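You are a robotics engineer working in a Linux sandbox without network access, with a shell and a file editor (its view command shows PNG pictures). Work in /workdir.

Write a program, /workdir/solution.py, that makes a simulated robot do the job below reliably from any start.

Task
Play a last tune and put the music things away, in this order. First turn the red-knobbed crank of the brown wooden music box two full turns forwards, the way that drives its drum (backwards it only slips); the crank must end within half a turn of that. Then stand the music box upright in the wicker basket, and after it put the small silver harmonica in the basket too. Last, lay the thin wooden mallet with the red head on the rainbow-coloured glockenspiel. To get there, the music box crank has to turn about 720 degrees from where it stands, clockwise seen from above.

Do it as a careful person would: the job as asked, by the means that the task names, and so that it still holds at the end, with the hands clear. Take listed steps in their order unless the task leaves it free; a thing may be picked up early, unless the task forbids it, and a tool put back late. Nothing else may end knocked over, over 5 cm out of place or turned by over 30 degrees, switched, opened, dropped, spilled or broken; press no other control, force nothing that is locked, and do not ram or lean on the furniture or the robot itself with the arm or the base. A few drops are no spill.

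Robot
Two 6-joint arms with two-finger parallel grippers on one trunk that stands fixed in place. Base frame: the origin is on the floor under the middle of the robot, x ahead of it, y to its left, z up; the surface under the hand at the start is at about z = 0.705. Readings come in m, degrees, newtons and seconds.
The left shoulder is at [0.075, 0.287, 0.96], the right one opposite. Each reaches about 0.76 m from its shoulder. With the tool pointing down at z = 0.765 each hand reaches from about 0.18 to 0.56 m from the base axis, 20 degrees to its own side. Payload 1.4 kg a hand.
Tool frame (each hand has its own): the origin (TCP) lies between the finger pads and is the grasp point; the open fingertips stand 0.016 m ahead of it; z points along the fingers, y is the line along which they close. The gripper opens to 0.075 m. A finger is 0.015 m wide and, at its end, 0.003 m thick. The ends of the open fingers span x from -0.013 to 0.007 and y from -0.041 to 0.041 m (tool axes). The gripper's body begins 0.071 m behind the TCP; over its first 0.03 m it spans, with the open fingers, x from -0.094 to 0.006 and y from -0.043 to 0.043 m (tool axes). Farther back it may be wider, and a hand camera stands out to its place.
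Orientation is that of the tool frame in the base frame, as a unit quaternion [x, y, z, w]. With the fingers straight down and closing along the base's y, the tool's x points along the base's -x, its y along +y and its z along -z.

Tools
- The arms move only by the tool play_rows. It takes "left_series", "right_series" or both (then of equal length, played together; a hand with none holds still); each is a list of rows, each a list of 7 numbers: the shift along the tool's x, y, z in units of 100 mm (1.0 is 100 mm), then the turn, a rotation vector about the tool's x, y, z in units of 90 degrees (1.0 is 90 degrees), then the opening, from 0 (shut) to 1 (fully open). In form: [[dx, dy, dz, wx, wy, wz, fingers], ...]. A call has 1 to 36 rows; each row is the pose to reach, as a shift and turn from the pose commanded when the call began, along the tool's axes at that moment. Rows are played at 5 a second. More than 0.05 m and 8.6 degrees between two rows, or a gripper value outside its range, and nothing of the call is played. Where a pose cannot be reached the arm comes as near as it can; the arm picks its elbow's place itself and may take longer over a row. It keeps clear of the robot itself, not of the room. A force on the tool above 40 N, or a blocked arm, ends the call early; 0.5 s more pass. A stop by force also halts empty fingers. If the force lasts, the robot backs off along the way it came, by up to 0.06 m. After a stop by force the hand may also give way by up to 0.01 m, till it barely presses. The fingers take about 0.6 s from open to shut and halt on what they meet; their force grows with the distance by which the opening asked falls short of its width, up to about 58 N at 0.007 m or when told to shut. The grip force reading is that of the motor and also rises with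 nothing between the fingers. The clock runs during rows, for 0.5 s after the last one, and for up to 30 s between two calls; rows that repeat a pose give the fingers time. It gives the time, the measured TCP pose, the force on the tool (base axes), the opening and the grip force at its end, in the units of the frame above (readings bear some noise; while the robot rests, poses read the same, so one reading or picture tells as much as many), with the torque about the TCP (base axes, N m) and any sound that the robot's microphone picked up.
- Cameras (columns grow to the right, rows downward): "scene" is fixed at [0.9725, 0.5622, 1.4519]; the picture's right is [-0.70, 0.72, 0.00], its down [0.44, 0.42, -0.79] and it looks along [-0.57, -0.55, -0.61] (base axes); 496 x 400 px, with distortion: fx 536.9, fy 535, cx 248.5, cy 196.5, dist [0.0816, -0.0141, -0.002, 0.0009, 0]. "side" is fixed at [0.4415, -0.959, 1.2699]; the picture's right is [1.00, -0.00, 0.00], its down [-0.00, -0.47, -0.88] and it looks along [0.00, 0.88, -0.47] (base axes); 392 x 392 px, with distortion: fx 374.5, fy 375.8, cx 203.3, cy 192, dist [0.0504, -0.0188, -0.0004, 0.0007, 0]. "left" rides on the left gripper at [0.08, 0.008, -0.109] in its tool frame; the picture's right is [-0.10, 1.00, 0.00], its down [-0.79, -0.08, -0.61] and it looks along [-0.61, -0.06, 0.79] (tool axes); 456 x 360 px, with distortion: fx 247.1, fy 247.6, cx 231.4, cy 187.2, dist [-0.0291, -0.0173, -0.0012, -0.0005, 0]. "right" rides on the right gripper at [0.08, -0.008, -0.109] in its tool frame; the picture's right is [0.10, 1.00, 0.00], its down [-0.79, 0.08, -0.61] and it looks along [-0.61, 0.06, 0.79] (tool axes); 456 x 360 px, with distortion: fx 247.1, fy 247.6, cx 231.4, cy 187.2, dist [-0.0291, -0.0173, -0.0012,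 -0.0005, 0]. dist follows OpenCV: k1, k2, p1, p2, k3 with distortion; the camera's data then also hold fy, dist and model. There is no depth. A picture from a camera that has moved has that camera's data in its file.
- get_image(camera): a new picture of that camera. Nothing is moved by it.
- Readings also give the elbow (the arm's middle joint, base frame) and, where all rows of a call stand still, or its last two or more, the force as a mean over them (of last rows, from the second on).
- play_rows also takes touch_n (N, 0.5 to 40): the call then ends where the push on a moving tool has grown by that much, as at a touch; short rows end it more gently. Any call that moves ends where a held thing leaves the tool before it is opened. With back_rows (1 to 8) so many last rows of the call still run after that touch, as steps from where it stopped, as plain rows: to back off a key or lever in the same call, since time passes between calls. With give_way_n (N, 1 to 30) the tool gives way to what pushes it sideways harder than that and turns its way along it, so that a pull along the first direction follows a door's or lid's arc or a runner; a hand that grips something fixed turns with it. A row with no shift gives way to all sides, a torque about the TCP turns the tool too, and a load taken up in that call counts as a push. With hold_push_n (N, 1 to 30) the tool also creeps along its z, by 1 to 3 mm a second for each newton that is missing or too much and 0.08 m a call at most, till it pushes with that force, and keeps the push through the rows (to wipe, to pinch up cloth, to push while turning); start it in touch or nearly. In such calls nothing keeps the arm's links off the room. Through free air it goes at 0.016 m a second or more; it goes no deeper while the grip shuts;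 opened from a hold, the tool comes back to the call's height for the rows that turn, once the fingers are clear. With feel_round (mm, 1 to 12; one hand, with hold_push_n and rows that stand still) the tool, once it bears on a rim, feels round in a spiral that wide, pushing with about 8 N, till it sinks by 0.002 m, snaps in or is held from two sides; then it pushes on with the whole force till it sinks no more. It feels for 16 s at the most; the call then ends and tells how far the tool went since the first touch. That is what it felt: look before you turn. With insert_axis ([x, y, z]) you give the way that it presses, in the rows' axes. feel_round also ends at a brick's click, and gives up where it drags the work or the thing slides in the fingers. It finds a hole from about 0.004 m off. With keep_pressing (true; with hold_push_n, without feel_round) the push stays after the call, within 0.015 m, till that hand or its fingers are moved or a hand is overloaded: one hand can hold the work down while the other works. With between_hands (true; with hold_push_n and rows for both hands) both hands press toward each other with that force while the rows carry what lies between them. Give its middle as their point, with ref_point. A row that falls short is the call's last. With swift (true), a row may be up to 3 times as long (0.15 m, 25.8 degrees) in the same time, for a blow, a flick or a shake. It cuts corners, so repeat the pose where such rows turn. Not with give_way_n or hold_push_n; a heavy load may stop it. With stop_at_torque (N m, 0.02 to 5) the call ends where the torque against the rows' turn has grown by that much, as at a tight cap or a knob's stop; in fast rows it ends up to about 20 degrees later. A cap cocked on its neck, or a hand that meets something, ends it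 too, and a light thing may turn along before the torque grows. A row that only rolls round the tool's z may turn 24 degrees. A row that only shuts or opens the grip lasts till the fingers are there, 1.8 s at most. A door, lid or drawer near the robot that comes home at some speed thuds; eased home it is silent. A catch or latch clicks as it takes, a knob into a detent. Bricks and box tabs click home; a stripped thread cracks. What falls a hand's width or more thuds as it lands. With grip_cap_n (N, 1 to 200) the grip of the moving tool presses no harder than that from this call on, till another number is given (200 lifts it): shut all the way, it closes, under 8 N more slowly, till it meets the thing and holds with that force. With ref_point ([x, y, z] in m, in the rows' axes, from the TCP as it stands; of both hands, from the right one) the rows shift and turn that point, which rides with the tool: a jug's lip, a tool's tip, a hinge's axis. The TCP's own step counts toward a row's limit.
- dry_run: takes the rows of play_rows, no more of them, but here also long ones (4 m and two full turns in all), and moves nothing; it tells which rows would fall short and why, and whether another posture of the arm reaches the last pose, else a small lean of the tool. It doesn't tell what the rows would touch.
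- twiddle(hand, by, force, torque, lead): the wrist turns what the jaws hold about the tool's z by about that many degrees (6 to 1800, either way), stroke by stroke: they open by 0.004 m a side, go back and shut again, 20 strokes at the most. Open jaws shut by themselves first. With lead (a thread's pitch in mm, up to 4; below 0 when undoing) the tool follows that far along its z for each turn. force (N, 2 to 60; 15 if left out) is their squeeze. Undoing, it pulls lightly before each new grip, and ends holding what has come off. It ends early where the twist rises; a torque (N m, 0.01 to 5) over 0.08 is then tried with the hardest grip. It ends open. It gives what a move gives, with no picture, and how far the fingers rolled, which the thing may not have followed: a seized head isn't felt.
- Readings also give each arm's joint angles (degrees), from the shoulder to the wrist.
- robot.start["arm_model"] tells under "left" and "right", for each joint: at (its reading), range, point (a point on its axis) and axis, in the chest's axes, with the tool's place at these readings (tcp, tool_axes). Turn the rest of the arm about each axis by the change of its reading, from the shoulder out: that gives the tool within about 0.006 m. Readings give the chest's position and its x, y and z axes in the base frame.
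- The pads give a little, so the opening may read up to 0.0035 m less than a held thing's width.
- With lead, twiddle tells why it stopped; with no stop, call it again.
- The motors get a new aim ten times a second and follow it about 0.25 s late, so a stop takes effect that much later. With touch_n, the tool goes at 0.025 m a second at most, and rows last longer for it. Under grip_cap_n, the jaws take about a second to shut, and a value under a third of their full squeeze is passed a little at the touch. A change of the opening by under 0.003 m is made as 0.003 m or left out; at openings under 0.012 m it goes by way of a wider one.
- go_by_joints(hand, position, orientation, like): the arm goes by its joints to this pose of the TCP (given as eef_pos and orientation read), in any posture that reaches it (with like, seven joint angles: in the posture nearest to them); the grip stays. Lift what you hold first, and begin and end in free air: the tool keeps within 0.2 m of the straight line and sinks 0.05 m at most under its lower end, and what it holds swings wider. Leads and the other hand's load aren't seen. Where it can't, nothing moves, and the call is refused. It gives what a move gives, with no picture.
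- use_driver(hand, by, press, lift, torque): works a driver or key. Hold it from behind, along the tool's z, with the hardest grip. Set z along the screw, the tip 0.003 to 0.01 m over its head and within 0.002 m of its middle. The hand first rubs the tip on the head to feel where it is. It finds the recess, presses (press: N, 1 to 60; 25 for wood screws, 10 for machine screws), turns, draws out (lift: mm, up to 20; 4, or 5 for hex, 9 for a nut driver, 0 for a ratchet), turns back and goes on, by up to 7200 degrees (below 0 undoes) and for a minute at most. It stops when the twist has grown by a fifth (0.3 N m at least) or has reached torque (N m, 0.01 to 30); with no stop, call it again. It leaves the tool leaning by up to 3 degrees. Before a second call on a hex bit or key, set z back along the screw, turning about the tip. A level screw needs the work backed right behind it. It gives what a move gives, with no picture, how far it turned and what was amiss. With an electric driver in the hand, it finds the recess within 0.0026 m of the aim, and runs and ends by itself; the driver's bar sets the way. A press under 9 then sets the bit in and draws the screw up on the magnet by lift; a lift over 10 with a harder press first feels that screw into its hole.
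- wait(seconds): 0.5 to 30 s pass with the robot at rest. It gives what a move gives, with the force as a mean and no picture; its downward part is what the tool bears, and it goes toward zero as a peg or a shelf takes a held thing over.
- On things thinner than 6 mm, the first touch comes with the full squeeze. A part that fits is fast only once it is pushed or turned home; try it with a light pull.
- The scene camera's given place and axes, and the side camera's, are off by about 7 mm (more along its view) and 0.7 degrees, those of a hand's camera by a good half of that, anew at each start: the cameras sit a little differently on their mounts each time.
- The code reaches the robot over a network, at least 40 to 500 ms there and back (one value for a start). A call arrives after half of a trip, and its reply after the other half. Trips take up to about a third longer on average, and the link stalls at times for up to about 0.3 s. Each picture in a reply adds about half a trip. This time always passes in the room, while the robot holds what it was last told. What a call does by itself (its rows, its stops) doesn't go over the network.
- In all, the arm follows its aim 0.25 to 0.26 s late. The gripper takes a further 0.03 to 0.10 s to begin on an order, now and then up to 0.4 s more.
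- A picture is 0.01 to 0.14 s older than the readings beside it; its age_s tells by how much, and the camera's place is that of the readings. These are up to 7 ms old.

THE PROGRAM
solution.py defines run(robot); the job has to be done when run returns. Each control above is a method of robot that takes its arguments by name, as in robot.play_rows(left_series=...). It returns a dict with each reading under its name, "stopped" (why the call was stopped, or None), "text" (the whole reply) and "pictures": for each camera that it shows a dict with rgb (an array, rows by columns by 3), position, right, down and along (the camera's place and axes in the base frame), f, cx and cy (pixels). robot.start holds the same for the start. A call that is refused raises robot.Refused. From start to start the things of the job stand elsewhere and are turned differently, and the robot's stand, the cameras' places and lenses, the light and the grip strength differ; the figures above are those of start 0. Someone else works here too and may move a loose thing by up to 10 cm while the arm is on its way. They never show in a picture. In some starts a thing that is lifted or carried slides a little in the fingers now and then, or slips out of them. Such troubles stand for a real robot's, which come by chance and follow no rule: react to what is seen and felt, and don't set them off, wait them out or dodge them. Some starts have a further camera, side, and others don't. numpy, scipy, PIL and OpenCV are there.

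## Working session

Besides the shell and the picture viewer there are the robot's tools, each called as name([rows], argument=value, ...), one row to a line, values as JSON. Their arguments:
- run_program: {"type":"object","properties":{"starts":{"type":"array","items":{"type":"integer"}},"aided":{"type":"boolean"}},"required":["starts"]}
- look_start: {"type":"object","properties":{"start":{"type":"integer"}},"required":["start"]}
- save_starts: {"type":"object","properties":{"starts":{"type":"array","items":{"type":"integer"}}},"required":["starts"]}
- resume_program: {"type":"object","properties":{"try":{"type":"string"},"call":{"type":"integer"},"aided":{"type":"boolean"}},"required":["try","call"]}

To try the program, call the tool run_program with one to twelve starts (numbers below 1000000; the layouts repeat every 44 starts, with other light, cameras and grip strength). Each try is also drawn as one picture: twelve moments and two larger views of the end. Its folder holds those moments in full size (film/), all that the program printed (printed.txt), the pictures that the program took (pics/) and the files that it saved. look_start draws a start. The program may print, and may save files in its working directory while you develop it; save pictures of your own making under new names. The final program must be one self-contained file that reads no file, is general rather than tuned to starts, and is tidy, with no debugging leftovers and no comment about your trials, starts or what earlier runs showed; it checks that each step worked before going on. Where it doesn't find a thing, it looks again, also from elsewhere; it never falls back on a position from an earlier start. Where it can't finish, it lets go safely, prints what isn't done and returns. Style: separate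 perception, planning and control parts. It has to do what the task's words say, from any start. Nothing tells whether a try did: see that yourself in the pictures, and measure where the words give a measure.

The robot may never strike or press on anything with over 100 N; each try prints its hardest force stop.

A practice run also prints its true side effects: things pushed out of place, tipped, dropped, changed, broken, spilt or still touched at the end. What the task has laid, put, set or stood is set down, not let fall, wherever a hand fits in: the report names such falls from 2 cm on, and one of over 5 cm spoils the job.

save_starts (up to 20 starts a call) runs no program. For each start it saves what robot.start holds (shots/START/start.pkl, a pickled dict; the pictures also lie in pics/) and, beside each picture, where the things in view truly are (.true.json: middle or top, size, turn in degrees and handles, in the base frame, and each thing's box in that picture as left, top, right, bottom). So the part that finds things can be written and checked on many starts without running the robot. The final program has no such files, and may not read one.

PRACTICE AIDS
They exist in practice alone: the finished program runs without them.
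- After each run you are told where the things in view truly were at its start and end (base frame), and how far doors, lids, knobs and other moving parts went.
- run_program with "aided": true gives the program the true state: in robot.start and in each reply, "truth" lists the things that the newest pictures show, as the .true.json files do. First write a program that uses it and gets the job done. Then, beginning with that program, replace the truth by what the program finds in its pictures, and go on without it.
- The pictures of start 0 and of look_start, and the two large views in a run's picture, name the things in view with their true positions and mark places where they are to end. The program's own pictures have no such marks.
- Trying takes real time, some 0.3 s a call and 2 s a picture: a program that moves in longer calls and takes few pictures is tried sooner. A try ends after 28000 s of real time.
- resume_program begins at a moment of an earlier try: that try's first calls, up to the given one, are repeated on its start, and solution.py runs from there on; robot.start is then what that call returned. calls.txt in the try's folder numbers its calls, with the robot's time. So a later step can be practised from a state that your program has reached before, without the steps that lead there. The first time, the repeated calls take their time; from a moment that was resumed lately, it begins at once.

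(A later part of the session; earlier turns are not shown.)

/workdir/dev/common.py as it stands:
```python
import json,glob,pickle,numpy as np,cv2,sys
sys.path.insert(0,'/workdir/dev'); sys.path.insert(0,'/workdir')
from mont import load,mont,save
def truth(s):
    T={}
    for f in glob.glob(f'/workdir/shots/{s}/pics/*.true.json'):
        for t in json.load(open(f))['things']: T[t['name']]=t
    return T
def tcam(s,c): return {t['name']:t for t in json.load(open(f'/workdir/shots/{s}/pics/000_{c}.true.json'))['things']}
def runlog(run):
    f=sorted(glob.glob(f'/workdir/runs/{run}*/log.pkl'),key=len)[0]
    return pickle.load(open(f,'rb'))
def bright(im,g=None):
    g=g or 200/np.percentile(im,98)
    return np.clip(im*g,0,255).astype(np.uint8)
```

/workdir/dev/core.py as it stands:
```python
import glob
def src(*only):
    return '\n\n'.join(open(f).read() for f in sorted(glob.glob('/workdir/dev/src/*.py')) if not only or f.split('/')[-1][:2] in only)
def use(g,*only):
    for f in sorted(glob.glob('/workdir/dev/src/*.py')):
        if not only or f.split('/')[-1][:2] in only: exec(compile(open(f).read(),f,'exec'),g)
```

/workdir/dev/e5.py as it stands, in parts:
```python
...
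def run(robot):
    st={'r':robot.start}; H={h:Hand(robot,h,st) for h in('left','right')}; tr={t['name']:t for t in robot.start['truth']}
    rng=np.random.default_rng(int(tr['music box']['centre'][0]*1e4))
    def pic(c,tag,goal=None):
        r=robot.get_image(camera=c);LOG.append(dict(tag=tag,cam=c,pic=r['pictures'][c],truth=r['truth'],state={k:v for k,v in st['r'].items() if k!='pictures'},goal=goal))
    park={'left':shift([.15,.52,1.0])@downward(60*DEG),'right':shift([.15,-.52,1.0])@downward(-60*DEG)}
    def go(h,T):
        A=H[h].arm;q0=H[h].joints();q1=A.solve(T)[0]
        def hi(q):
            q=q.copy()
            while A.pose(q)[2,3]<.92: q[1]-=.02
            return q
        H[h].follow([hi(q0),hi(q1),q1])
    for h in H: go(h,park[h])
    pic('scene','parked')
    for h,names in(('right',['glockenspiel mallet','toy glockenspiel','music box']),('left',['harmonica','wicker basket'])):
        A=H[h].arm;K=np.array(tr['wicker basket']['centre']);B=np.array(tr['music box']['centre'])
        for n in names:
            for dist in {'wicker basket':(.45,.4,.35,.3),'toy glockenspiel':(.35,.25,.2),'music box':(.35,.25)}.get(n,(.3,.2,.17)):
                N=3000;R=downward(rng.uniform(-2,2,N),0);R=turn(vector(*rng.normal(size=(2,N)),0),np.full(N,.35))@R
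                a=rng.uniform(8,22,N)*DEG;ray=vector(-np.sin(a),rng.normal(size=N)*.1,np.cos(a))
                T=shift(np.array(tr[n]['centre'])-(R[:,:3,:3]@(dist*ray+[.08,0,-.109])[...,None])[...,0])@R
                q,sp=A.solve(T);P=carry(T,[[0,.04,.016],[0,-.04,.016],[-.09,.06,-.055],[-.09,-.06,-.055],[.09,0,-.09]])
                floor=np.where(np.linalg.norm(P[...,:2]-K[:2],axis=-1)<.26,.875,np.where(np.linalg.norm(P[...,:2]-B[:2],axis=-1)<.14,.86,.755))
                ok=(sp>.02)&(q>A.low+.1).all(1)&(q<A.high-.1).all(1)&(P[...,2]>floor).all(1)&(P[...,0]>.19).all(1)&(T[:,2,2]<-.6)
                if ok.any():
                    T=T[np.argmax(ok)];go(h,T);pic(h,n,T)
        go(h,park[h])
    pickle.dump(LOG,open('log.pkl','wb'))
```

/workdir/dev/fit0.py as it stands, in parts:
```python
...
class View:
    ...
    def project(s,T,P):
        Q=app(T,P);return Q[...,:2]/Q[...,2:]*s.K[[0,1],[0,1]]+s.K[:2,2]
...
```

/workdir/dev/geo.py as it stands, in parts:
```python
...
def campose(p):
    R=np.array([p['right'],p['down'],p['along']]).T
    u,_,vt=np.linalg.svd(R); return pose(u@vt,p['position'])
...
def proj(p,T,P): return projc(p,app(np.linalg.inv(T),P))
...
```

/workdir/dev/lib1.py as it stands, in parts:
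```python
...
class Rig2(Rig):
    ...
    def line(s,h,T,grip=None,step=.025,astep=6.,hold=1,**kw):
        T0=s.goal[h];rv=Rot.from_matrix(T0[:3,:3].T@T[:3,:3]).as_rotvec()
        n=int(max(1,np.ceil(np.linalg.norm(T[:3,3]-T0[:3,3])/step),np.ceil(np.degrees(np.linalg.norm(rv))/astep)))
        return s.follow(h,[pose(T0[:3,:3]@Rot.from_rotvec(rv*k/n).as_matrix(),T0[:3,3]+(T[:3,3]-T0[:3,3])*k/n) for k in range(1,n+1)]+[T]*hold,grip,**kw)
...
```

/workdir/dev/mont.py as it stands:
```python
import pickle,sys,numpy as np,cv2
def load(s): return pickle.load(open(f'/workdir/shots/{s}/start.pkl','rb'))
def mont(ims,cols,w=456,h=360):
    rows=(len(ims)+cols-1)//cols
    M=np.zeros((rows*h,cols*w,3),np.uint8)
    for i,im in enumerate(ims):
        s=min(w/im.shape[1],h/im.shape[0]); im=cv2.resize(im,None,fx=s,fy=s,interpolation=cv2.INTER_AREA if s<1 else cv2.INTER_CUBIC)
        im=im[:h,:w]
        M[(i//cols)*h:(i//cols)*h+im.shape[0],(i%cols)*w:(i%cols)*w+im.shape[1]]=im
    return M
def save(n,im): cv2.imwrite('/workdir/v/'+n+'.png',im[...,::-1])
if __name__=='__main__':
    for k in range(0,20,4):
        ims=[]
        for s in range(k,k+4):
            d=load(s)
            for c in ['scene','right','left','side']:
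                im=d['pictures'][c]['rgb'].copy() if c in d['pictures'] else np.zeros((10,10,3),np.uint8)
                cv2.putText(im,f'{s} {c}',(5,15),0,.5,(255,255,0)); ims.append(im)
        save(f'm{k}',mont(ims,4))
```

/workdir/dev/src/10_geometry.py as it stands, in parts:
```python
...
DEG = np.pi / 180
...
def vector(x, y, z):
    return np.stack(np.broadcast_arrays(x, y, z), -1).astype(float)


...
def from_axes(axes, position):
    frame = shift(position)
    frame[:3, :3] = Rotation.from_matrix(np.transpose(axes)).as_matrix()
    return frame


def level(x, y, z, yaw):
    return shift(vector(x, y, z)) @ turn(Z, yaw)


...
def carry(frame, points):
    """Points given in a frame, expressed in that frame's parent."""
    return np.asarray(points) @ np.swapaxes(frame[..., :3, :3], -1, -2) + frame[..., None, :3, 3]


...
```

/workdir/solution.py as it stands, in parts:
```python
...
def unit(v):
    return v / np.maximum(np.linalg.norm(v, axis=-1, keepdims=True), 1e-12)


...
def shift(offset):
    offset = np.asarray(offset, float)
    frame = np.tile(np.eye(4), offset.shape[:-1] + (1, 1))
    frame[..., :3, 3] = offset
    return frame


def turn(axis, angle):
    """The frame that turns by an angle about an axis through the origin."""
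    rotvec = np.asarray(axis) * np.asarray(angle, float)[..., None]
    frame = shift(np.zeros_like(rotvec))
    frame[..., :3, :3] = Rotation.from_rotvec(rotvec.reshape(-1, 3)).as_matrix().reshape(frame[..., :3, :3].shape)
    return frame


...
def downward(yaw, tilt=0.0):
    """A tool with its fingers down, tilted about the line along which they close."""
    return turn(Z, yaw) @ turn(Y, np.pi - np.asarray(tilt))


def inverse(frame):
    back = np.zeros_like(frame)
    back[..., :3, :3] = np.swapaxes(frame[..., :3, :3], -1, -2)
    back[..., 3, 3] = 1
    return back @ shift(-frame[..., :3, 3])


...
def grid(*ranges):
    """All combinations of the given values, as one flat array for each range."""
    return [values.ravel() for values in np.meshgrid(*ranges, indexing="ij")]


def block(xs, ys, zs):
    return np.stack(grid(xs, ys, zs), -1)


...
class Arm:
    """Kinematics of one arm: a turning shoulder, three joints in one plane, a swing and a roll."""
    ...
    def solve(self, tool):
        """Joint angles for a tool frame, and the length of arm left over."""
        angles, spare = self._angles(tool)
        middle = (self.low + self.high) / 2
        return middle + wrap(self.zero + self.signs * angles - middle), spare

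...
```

View /workdir/v/a.png

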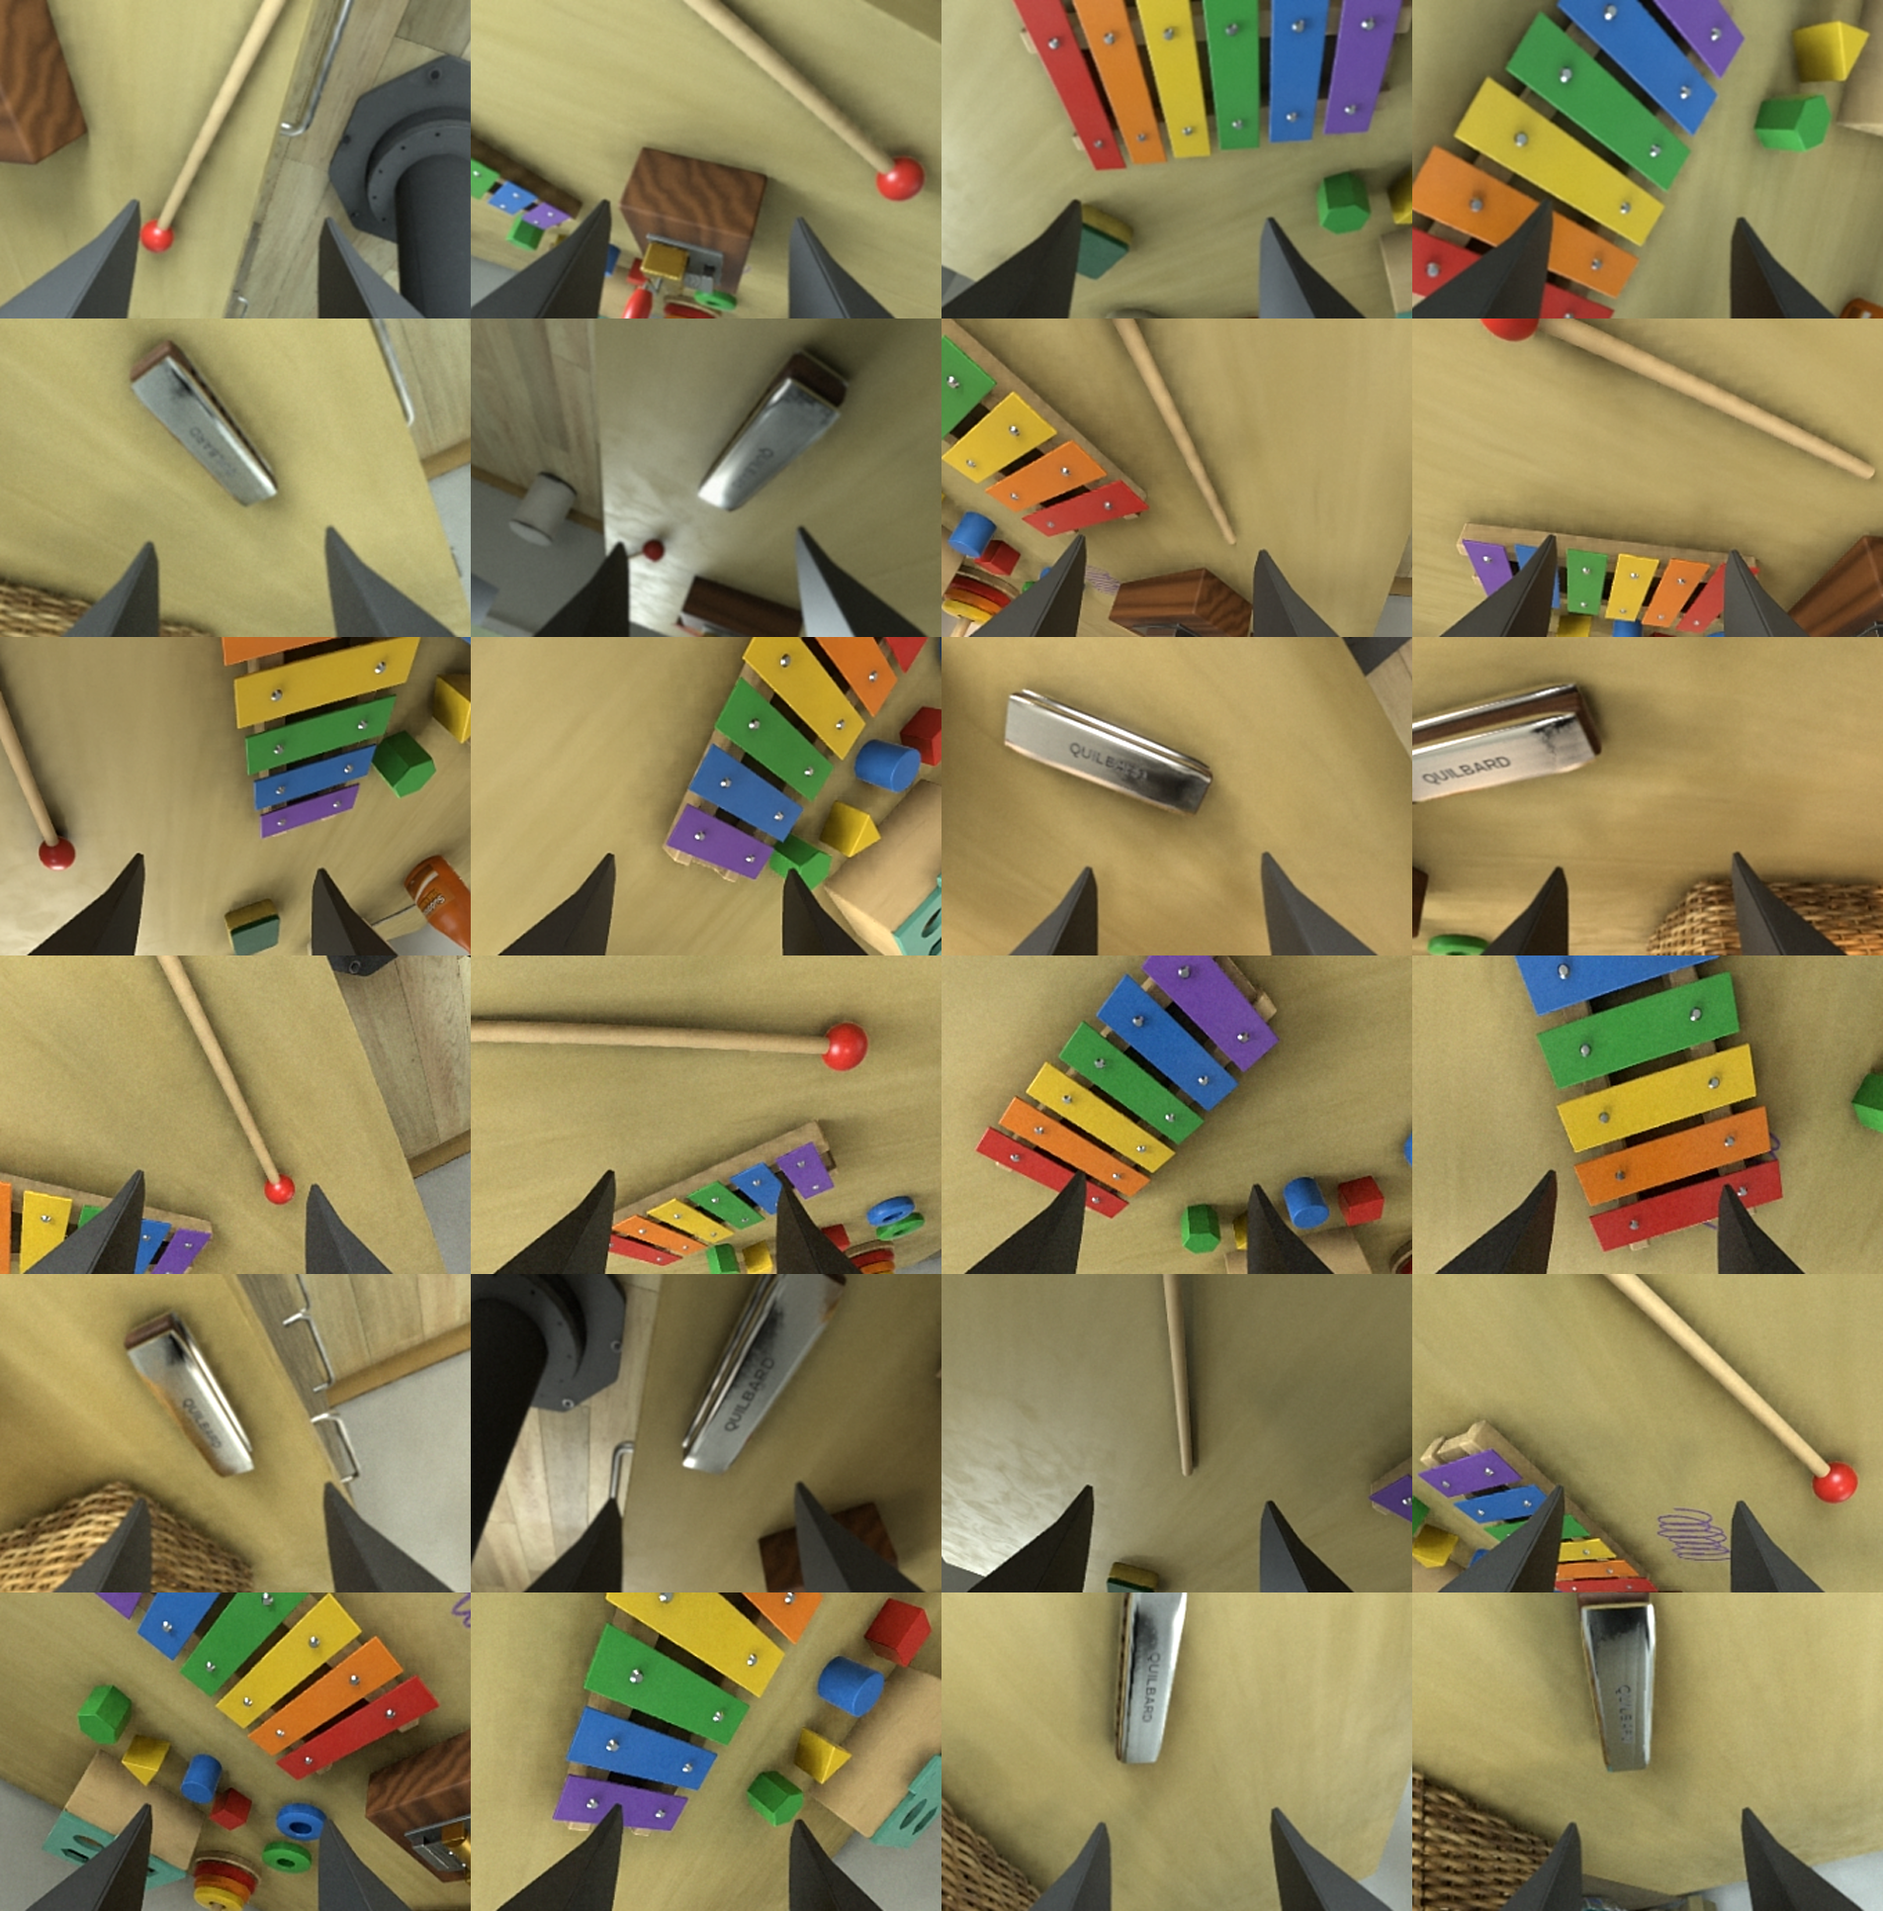

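```bash
cd /workdir/dev; rm -f ../v/a.png; cat > m1.py <<'EOF'
from common import *
import core; core.use(globals(),'00','10','20')
from geo import proj,campose
def ortho(p,F,z,hx,hy,res):
    x,y=np.meshgrid(np.arange(-hx,hx,res)+res/2,-(np.arange(-hy,hy,res)+res/2))
    u=proj(p,campose(p),carry(F,vector(x,y,z).reshape(-1,3))).reshape(*x.shape,2).astype(np.float32)
    return cv2.remap(p['rgb'],u[...,0],u[...,1],cv2.INTER_CUBIC)
out=[]
for n,z,hx,hy,res in(('toy glockenspiel',.0225,.13,.08,.0004),('glockenspiel mallet',.01,.13,.08,.0004),('wicker basket',.123,.26,.16,.0008),('wicker basket',.0,.26,.16,.0008)):
    ims=[]
    for s in range(60):
        d=load(s);t=truth(s)[n];F=level(*t['centre'][:2],.705,t['yaw']*DEG)
        for c in('scene','side'):
            p=d['pictures'][c]
            if n in tcam(s,c): ims.append(ortho(p,F,z,hx,hy,res).astype(np.float32))
    ims=[i/i.mean()*100 for i in ims if (i.max(2)>0).mean()>.9]
    ref=ims[0]
    for it in range(4):
        al=[]
        for i in ims:
            a=cv2.copyMakeBorder(cv2.resize(i-cv2.GaussianBlur(i,(0,0),30),None,fx=.5,fy=.5),18,18,18,18,cv2.BORDER_CONSTANT) if it else None
            if it:
                r=cv2.matchTemplate(a,rr,cv2.TM_CCOEFF);y,x=np.unravel_index(r.argmax(),r.shape);al.append((2*(x-18),2*(y-18)))
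            else: al.append((0,0))
        al=np.array(al,float);al-=np.median(al,0)
        ref=np.median([cv2.warpAffine(i,np.float32([[1,0,-x],[0,1,-y]]),i.shape[1::-1],borderMode=cv2.BORDER_REPLICATE) for i,(x,y) in zip(ims,al)],0).astype(np.float32)
        rr=cv2.resize(ref-cv2.GaussianBlur(ref,(0,0),30),None,fx=.5,fy=.5)
        if 'basket' in n and it==0: break
    im=cv2.resize(bright(ref),None,fx=1.4,fy=1.4);k=1.4/res
    st=.02 if hx<.2 else .05
    for v in np.arange(-.3,.3,st):
        x=int((v+hx)*k);y=int((hy-v)*k)
        cv2.line(im,(x,0),(x,12),(255,255,255));cv2.putText(im,'%d'%round(v*1000),(x-10,24),0,.4,(255,255,255));cv2.line(im,(0,y),(12,y),(255,255,255));cv2.putText(im,'%d'%round(v*1000),(14,y+4),0,.4,(255,255,255))
        for w in np.arange(-.3,.3,st): cv2.circle(im,(x,int((hy-w)*k)),1,(255,255,255),-1)
    out.append(im)
save('a',mont(out,2,910,560))
EOF
python m1.py
```

```text
(no output)
```

View /workdir/v/a.png

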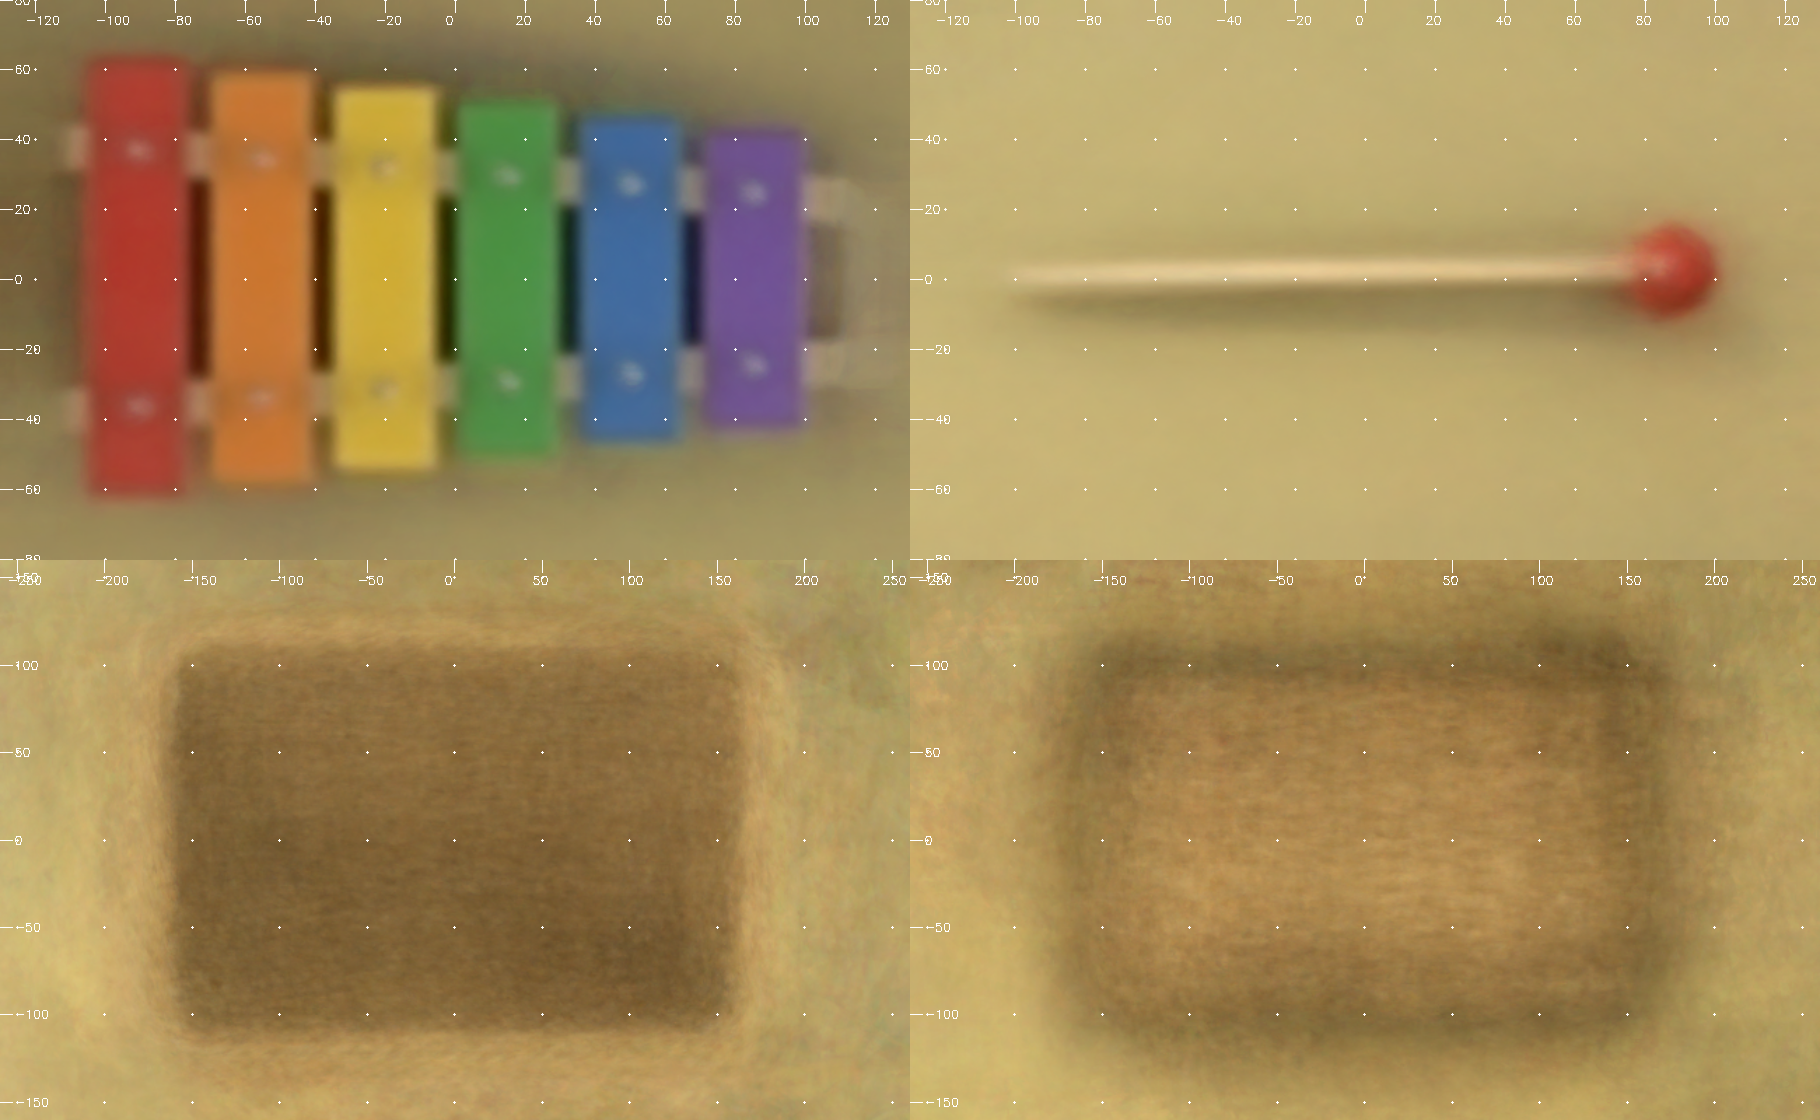

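```bash
cd /workdir/dev
cat > st1.py <<'EOF'
from common import *
import core,time; core.use(globals(),'00','10','20')
np.set_printoptions(precision=3,suppress=True,linewidth=200)
d=load(0);A={h:Arm(d['arm_model'][h],d['chest position']) for h in('left','right')}
def hand_balls(w):
    B=[]
    for t in np.linspace(0,1,6):
        z=.016-.071*t;th=.0025+.0205*t**1.4;xb,xf=-.009-.085*t,.003+.003*t
        for s in(-1,1):
            B+=[(x,s*(w/2+th),z,0) for x in np.linspace(xb,xf,2+int(4*t))]+[(x,s*w/2,z,0) for x in(xb,xf)]
    B+=[(*p,0) for p in block(np.linspace(-.094,.006,6),(-.043,0,.043),(-.071,-.101))]
    B+=[(-.044,0,z,r) for z,r in((-.125,.04),(-.166,.045),(-.205,.045),(-.24,.05))]+[(.08,0,-.109,.026)]+[(x,0,-.115,.012) for x in(.02,.04,.06)]
    return np.array(B)
def basket_blocks():
    out=[]
    for k,(a,b) in enumerate([(.151,.096),(.096,.151)]*2):
        out.append((turn(Z,k*np.pi/2)@shift([a+.0145,0,.064])@turn(Y,5*DEG),(.008,b+.029,.066)))
    for sx in(-1,1):
        for sy in(-1,1): out.append((level(sx*.159,sy*.104,.065,np.arctan2(sy,sx)),(.008,.02,.065)))
    return out
def clear(T,B,obs):
    best=np.full(len(T),9.)
    for F,h in obs:
        q=np.abs(carry((inverse(F)@T).astype(np.float32),B[:,:3].astype(np.float32)))-np.float32(h)
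        best=np.minimum(best,(np.linalg.norm(np.maximum(q,0),axis=-1)+np.minimum(q.max(-1),0)-B[:,3]).min(1))
    return best
def easy(arm,T):
    q,_=arm.solve(T);lo=arm.low+4*DEG;lo[2]=18*DEG
    return ((q>lo)&(q<arm.high-4*DEG)).all(-1)
def lean(arm,T,a):
    p=T[...,:3,3];return shift(p)@turn(np.cross(unit((p-arm.points[0])*[1,1,0]),Z),a)@shift(-p)@T
BOXP=np.vstack([block(np.linspace(-.07,.07,5),(-.045,.045),(0,.05)),block((-.07,.07),(0,),(0,.05))])
HARP=block((-.051,0,.051),(-.014,.014),(0,.021))
GB=[shift([.024,.011,.074])@downward(0,t*DEG) for t in(10,20,30,40,50)]+[shift([.028,.011,.076])@downward(np.pi,t*DEG) for t in(0,10)]+[shift([-.0075,-.016,.071])@downward(-np.pi/2,t*DEG) for t in(0,20,35)]
GH=[shift([0,0,.005+.016*np.cos(t*DEG)])@downward(0,t*DEG) for t in(0,15,30,45)]
def best(K,P,G,w,zf,need,leans):
    obs=[(K@F,h) for F,h in basket_blocks()]
    x,y,a=grid(np.arange(-.135,.136,.015),np.arange(-.075,.076,.0125),np.arange(0,360,15)*DEG)
    goals=K@level(x,y,zf,a);goals=goals[clear(goals,np.c_[P,0*P[:,0]],obs)>need];goals=goals[(np.abs(carry(inverse(K)@goals,P)[...,:2])<[.16,.105]).all((1,2))]
    for L in leans:
        res=[]
        for gi,g in enumerate(G):
            T=lean(A['left'],goals@g,np.full(len(goals),L*DEG));O=T@inverse(g);dz=(.705+zf-carry(O,P)[...,2].min(1));T=shift(vector(0,0,dz))@T
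            T=T[easy(A['left'],T)]
            if len(T):
                B=np.vstack([hand_balls(w),np.c_[carry(inverse(g),P),0*P[:,0]]]);c=clear(T,B,obs);res.append((c.max(),gi,(c>need).sum()))
        if res and max(res)[0]>need: return L,round(max(res)[0]*1000),max(res)[1],sum(r[2] for r in res)
    return None
for s in range(44):
    t=truth(s)['wicker basket'];K0=level(*t['centre'][:2],.705,t['yaw']*DEG);u=unit((A['left'].points[0]-K0[:3,3])*[1,1,0]);out=[]
    for pull in(0,.04,.08,.12):
        K=shift(u*pull)@K0;b=best(K,BOXP,GB,.045,.008,.015,(0,10,20));h=best(K,HARP,GH,.04,.008,.015,(0,10,20,30));out.append((pull,b,h))
        if b and h and b[0]==0 and h[0]<=20:break
    print(s,'%.2f'%np.hypot(*(A['left'].points[0]-K0[:3,3])[:2]),*out,flush=True)
EOF
time python st1.py | sed 's/np.int64//g'
```

```text
0 0.52 (0, (0, 52, 5, (832)), (0, 58, 0, (518)))
1 0.76 (0, None, None) (0.04, (20, 27, 4, (5)), None) (0.08, (0, 17, 4, (1)), (10, 26, 3, (4)))
2 0.56 (0, (0, 51, 2, (476)), (0, 54, 2, (232)))
3 0.59 (0, (0, 36, 4, (40)), (0, 40, 3, (44)))
4 0.52 (0, (0, 52, 6, (800)), (0, 54, 1, (374)))
5 0.59 (0, (0, 24, 4, (7)), (0, 20, 3, (14)))
6 0.53 (0, (0, 52, 5, (796)), (0, 58, 0, (520)))
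7 0.53 (0, (0, 52, 6, (735)), (0, 54, 2, (341)))
8 0.63 (0, (0, 24, 4, (2)), (0, 15, 3, (2)))
9 0.69 (0, None, None) (0.04, (10, 24, 4, (4)), (10, 18, 3, (5))) (0.08, (0, 24, 4, (8)), (0, 32, 3, (17)))
10 0.63 (0, (10, 22, 4, (1)), (10, 17, 3, (7))) (0.04, (0, 24, 4, (10)), (0, 20, 3, (18)))
11 0.48 (0, (0, 52, 5, (1000)), (0, 58, 0, (490)))
12 0.62 (0, (0, 50, 4, (73)), (0, 45, 3, (55)))
13 0.46 (0, (0, 52, 5, (1649)), (0, 58, 0, (895)))
14 0.63 (0, (0, 50, 4, (48)), (0, 34, 3, (38)))
15 0.45 (0, (0, 52, 5, (1152)), (0, 58, 0, (515)))
16 0.57 (0, (0, 51, 3, (320)), (0, 54, 2, (190)))
17 0.51 (0, (0, 52, 5, (1326)), (0, 58, 0, (742)))
18 0.46 (0, (0, 52, 5, (1134)), (0, 58, 0, (509)))
19 0.51 (0, (0, 52, 5, (1260)), (0, 58, 0, (709)))
20 0.51 (0, (0, 52, 5, (1367)), (0, 58, 0, (771)))
21 0.64 (0, (20, 31, 4, (87)), (20, 24, 2, (7))) (0.04, (0, 24, 4, (4)), (0, 20, 3, (10)))
22 0.56 (0, (0, 40, 0, (246)), (0, 46, 2, (230)))
23 0.57 (0, (0, 51, 2, (401)), (0, 54, 2, (205)))
24 0.68 (0, (10, 38, 4, (20)), (30, 33, 2, (27))) (0.04, (0, 38, 4, (25)), (0, 30, 3, (22)))
25 0.54 (0, (0, 52, 1, (632)), (0, 54, 2, (301)))
26 0.58 (0, (0, 36, 4, (24)), (0, 40, 3, (37)))
27 0.62 (0, (0, 38, 4, (35)), (0, 40, 3, (27)))
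28 0.51 (0, (0, 52, 5, (850)), (0, 54, 1, (435)))
29 0.55 (0, (0, 51, 2, (560)), (0, 54, 2, (265)))
30 0.58 (0, (0, 51, 3, (279)), (0, 45, 3, (154)))
31 0.60 (0, (0, 50, 4, (85)), (0, 45, 3, (64)))
32 0.61 (0, (0, 23, 4, (6)), (0, 20, 3, (8)))
33 0.60 (0, (0, 36, 4, (39)), (0, 45, 3, (46)))
34 0.61 (0, (0, 36, 4, (15)), (0, 32, 3, (16)))
35 0.58 (0, (0, 50, 4, (126)), (0, 45, 3, (107)))
36 0.52 (0, (0, 52, 6, (816)), (0, 54, 1, (377)))
37 0.52 (0, (0, 52, 6, (772)), (0, 54, 1, (362)))
38 0.63 (0, (10, 27, 4, (11)), (10, 18, 3, (9))) (0.04, (0, 36, 4, (18)), (0, 32, 3, (19)))
39 0.45 (0, (0, 52, 5, (1152)), (0, 58, 0, (514)))
40 0.74 (0, None, None) (0.04, (10, 23, 4, (1)), None) (0.08, (0, 29, 4, (8)), (0, 15, 3, (1)))
41 0.60 (0, (0, 50, 4, (146)), (0, 45, 3, (95)))
42 0.61 (0, (0, 50, 4, (132)), (0, 45, 3, (84)))
43 0.68 (0, (10, 36, 4, (15)), (10, 26, 3, (4))) (0.04, (0, 38, 4, (25)), (0, 30, 3, (17)))
real	0m30.307s
user	0m29.163s
sys	0m0.805s
```

```bash
cd /workdir/dev; rm -f ../v/a.png
cat > m2.py <<'EOF'
from common import *
import core; core.use(globals(),'00','10','20')
from fit0 import View,campose
out=[]
for h in('left','right'):
    ims=[];Xs=[]
    for s in range(60):
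        d=load(s);p=d['pictures'][h];v=View(p);ims.append(v.rgb/np.median(v.rgb[:120])*120)
        Xs.append(inverse(from_axes(Rotation.from_quat(d[h+'_orientation']).as_matrix().T,d[h+'_eef_pos']))@v.pose)
    Xm=np.mean(Xs,0);print(np.round(Xm,4),np.std(Xs,0).max())
    im=np.mean(ims,0);np.save(f'mean_{h}.npy',im)
    im=cv2.resize(bright(im)[130:],None,fx=4,fy=4,interpolation=cv2.INTER_CUBIC)
    Xi=np.linalg.inv(Xm)
    def dr(P,col):
        u=v.project(Xi,P);u=((u-[0,130]+.5)*4-.5);k=cv2.convexHull(u.astype(np.float32))[:,0];cv2.polylines(im,[np.round(k).astype(np.int32)],True,col,1,cv2.LINE_AA)
    for s in(-1,1):
        sec=lambda z,x0,x1,t:block((x0,x1),(s*.0375,s*(.0375+t)),(z,))
        dr(np.vstack([sec(.016,-.009,.003,.0025),sec(-.008,-.038,.003,.0065)]),(0,255,255))
        dr(np.vstack([sec(-.008,-.038,.003,.0065),sec(-.047,-.085,.003,.023),sec(-.06,-.094,.003,.023)]),(255,255,0))
    dr(block((-.094,.006),(-.043,.043),(-.071,-.101)),(255,0,255))
    out.append(im)
save('a',np.vstack(out))
EOF
python m2.py
```

```text
[[-0.1 -0.8 -0.6  0.1]
 [ 1.  -0.1 -0.1  0. ]
 [-0.  -0.6  0.8 -0.1]
 [ 0.   0.   0.   1. ]] 0.0013518213125771484
[[ 0.1 -0.8 -0.6  0.1]
 [ 1.   0.1  0.1 -0. ]
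 [-0.  -0.6  0.8 -0.1]
 [ 0.   0.   0.   1. ]] 0.0010860473640250932
```

View /workdir/v/a.png

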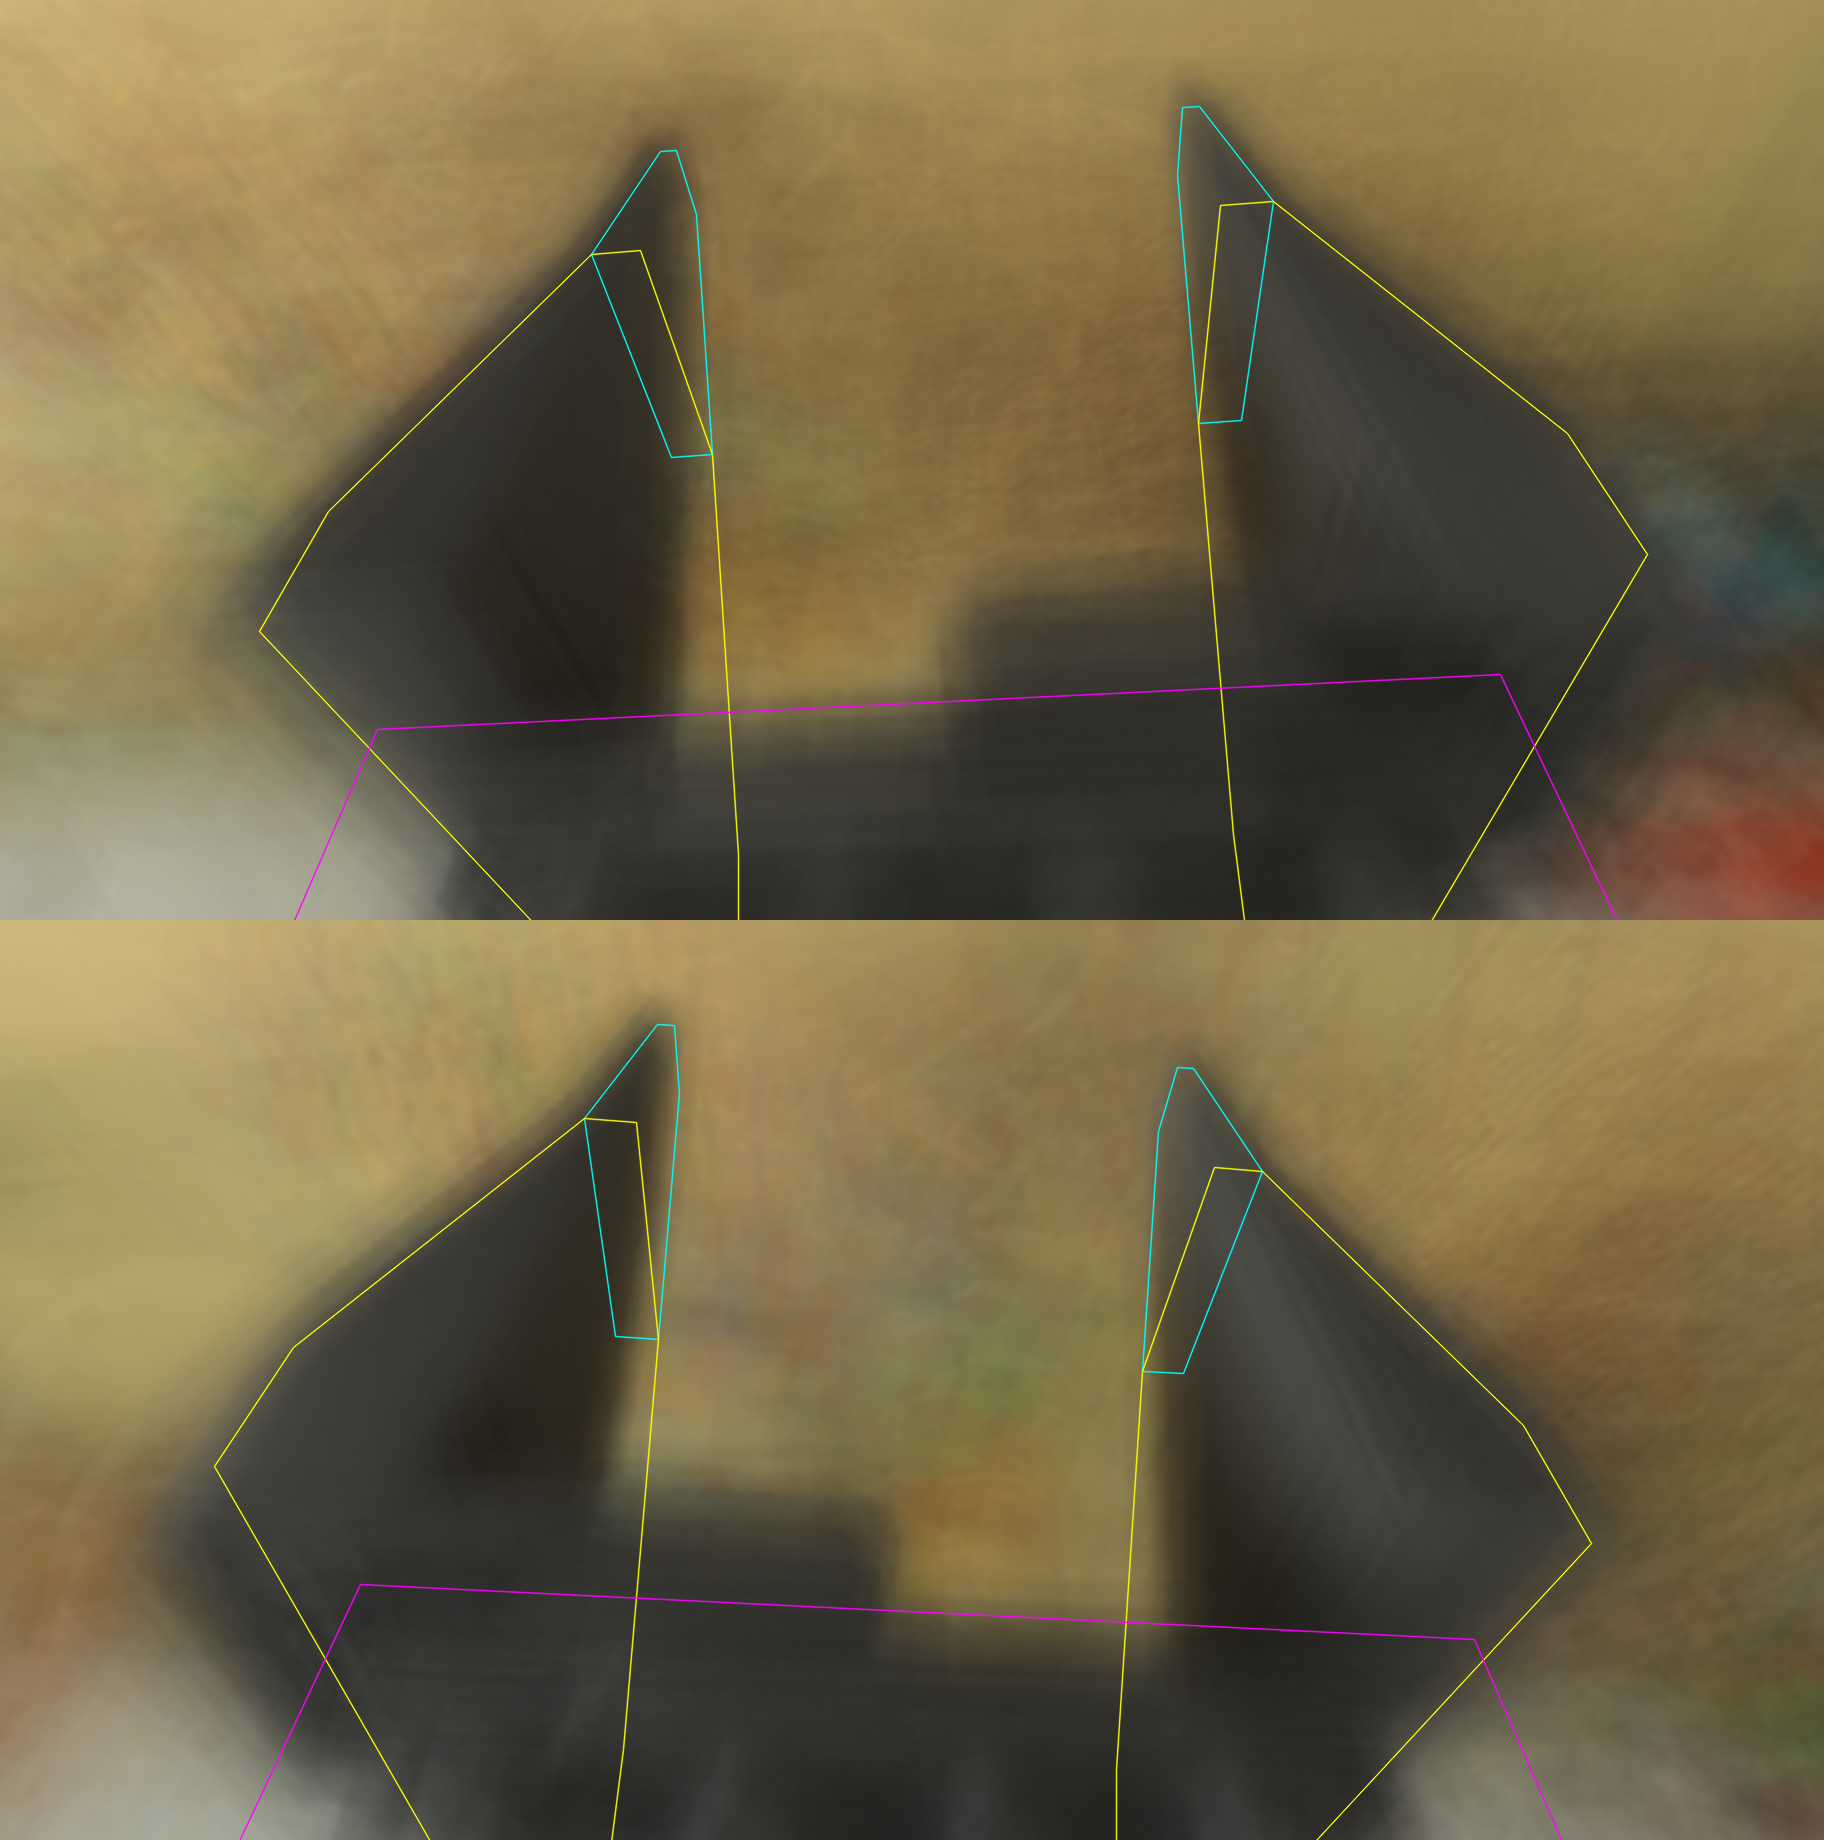

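```bash
cd /workdir/dev; rm -f ../v/a.png; cat > m3.py <<'EOF'
from common import *
def tex(rgb):
    L=np.log(cv2.GaussianBlur(rgb.astype(np.float32).mean(2),(0,0),.7)+10)
    g=np.hypot(cv2.Sobel(L,cv2.CV_32F,1,0),cv2.Sobel(L,cv2.CV_32F,0,1))/8
    k=lambda n:cv2.getStructuringElement(cv2.MORPH_ELLIPSE,(n,n))
    t=cv2.morphologyEx(cv2.morphologyEx(g,cv2.MORPH_CLOSE,k(7)),cv2.MORPH_OPEN,k(13))
    return t
ims=[]
P=[load(s)['pictures'][c] for s,c in((0,'scene'),(1,'side'),(9,'side'),(20,'scene'),(5,'scene'),(33,'side'),(12,'left'))]+[[d['pic'] for d in runlog('009_start%d'%s) if d['tag']=='wicker basket'][k] for s,k in((9,0),(37,1),(28,3))]
for p in P:
    t=tex(p['rgb']);ims+=[bright(p['rgb']),cv2.applyColorMap(np.clip((np.log(t+1e-4)-np.log(.003))/np.log(50)*255,0,255).astype(np.uint8),cv2.COLORMAP_TURBO)[...,::-1]]
save('a',mont(ims,4,440,350))
EOF
python m3.py
```

```text
(no output)
```

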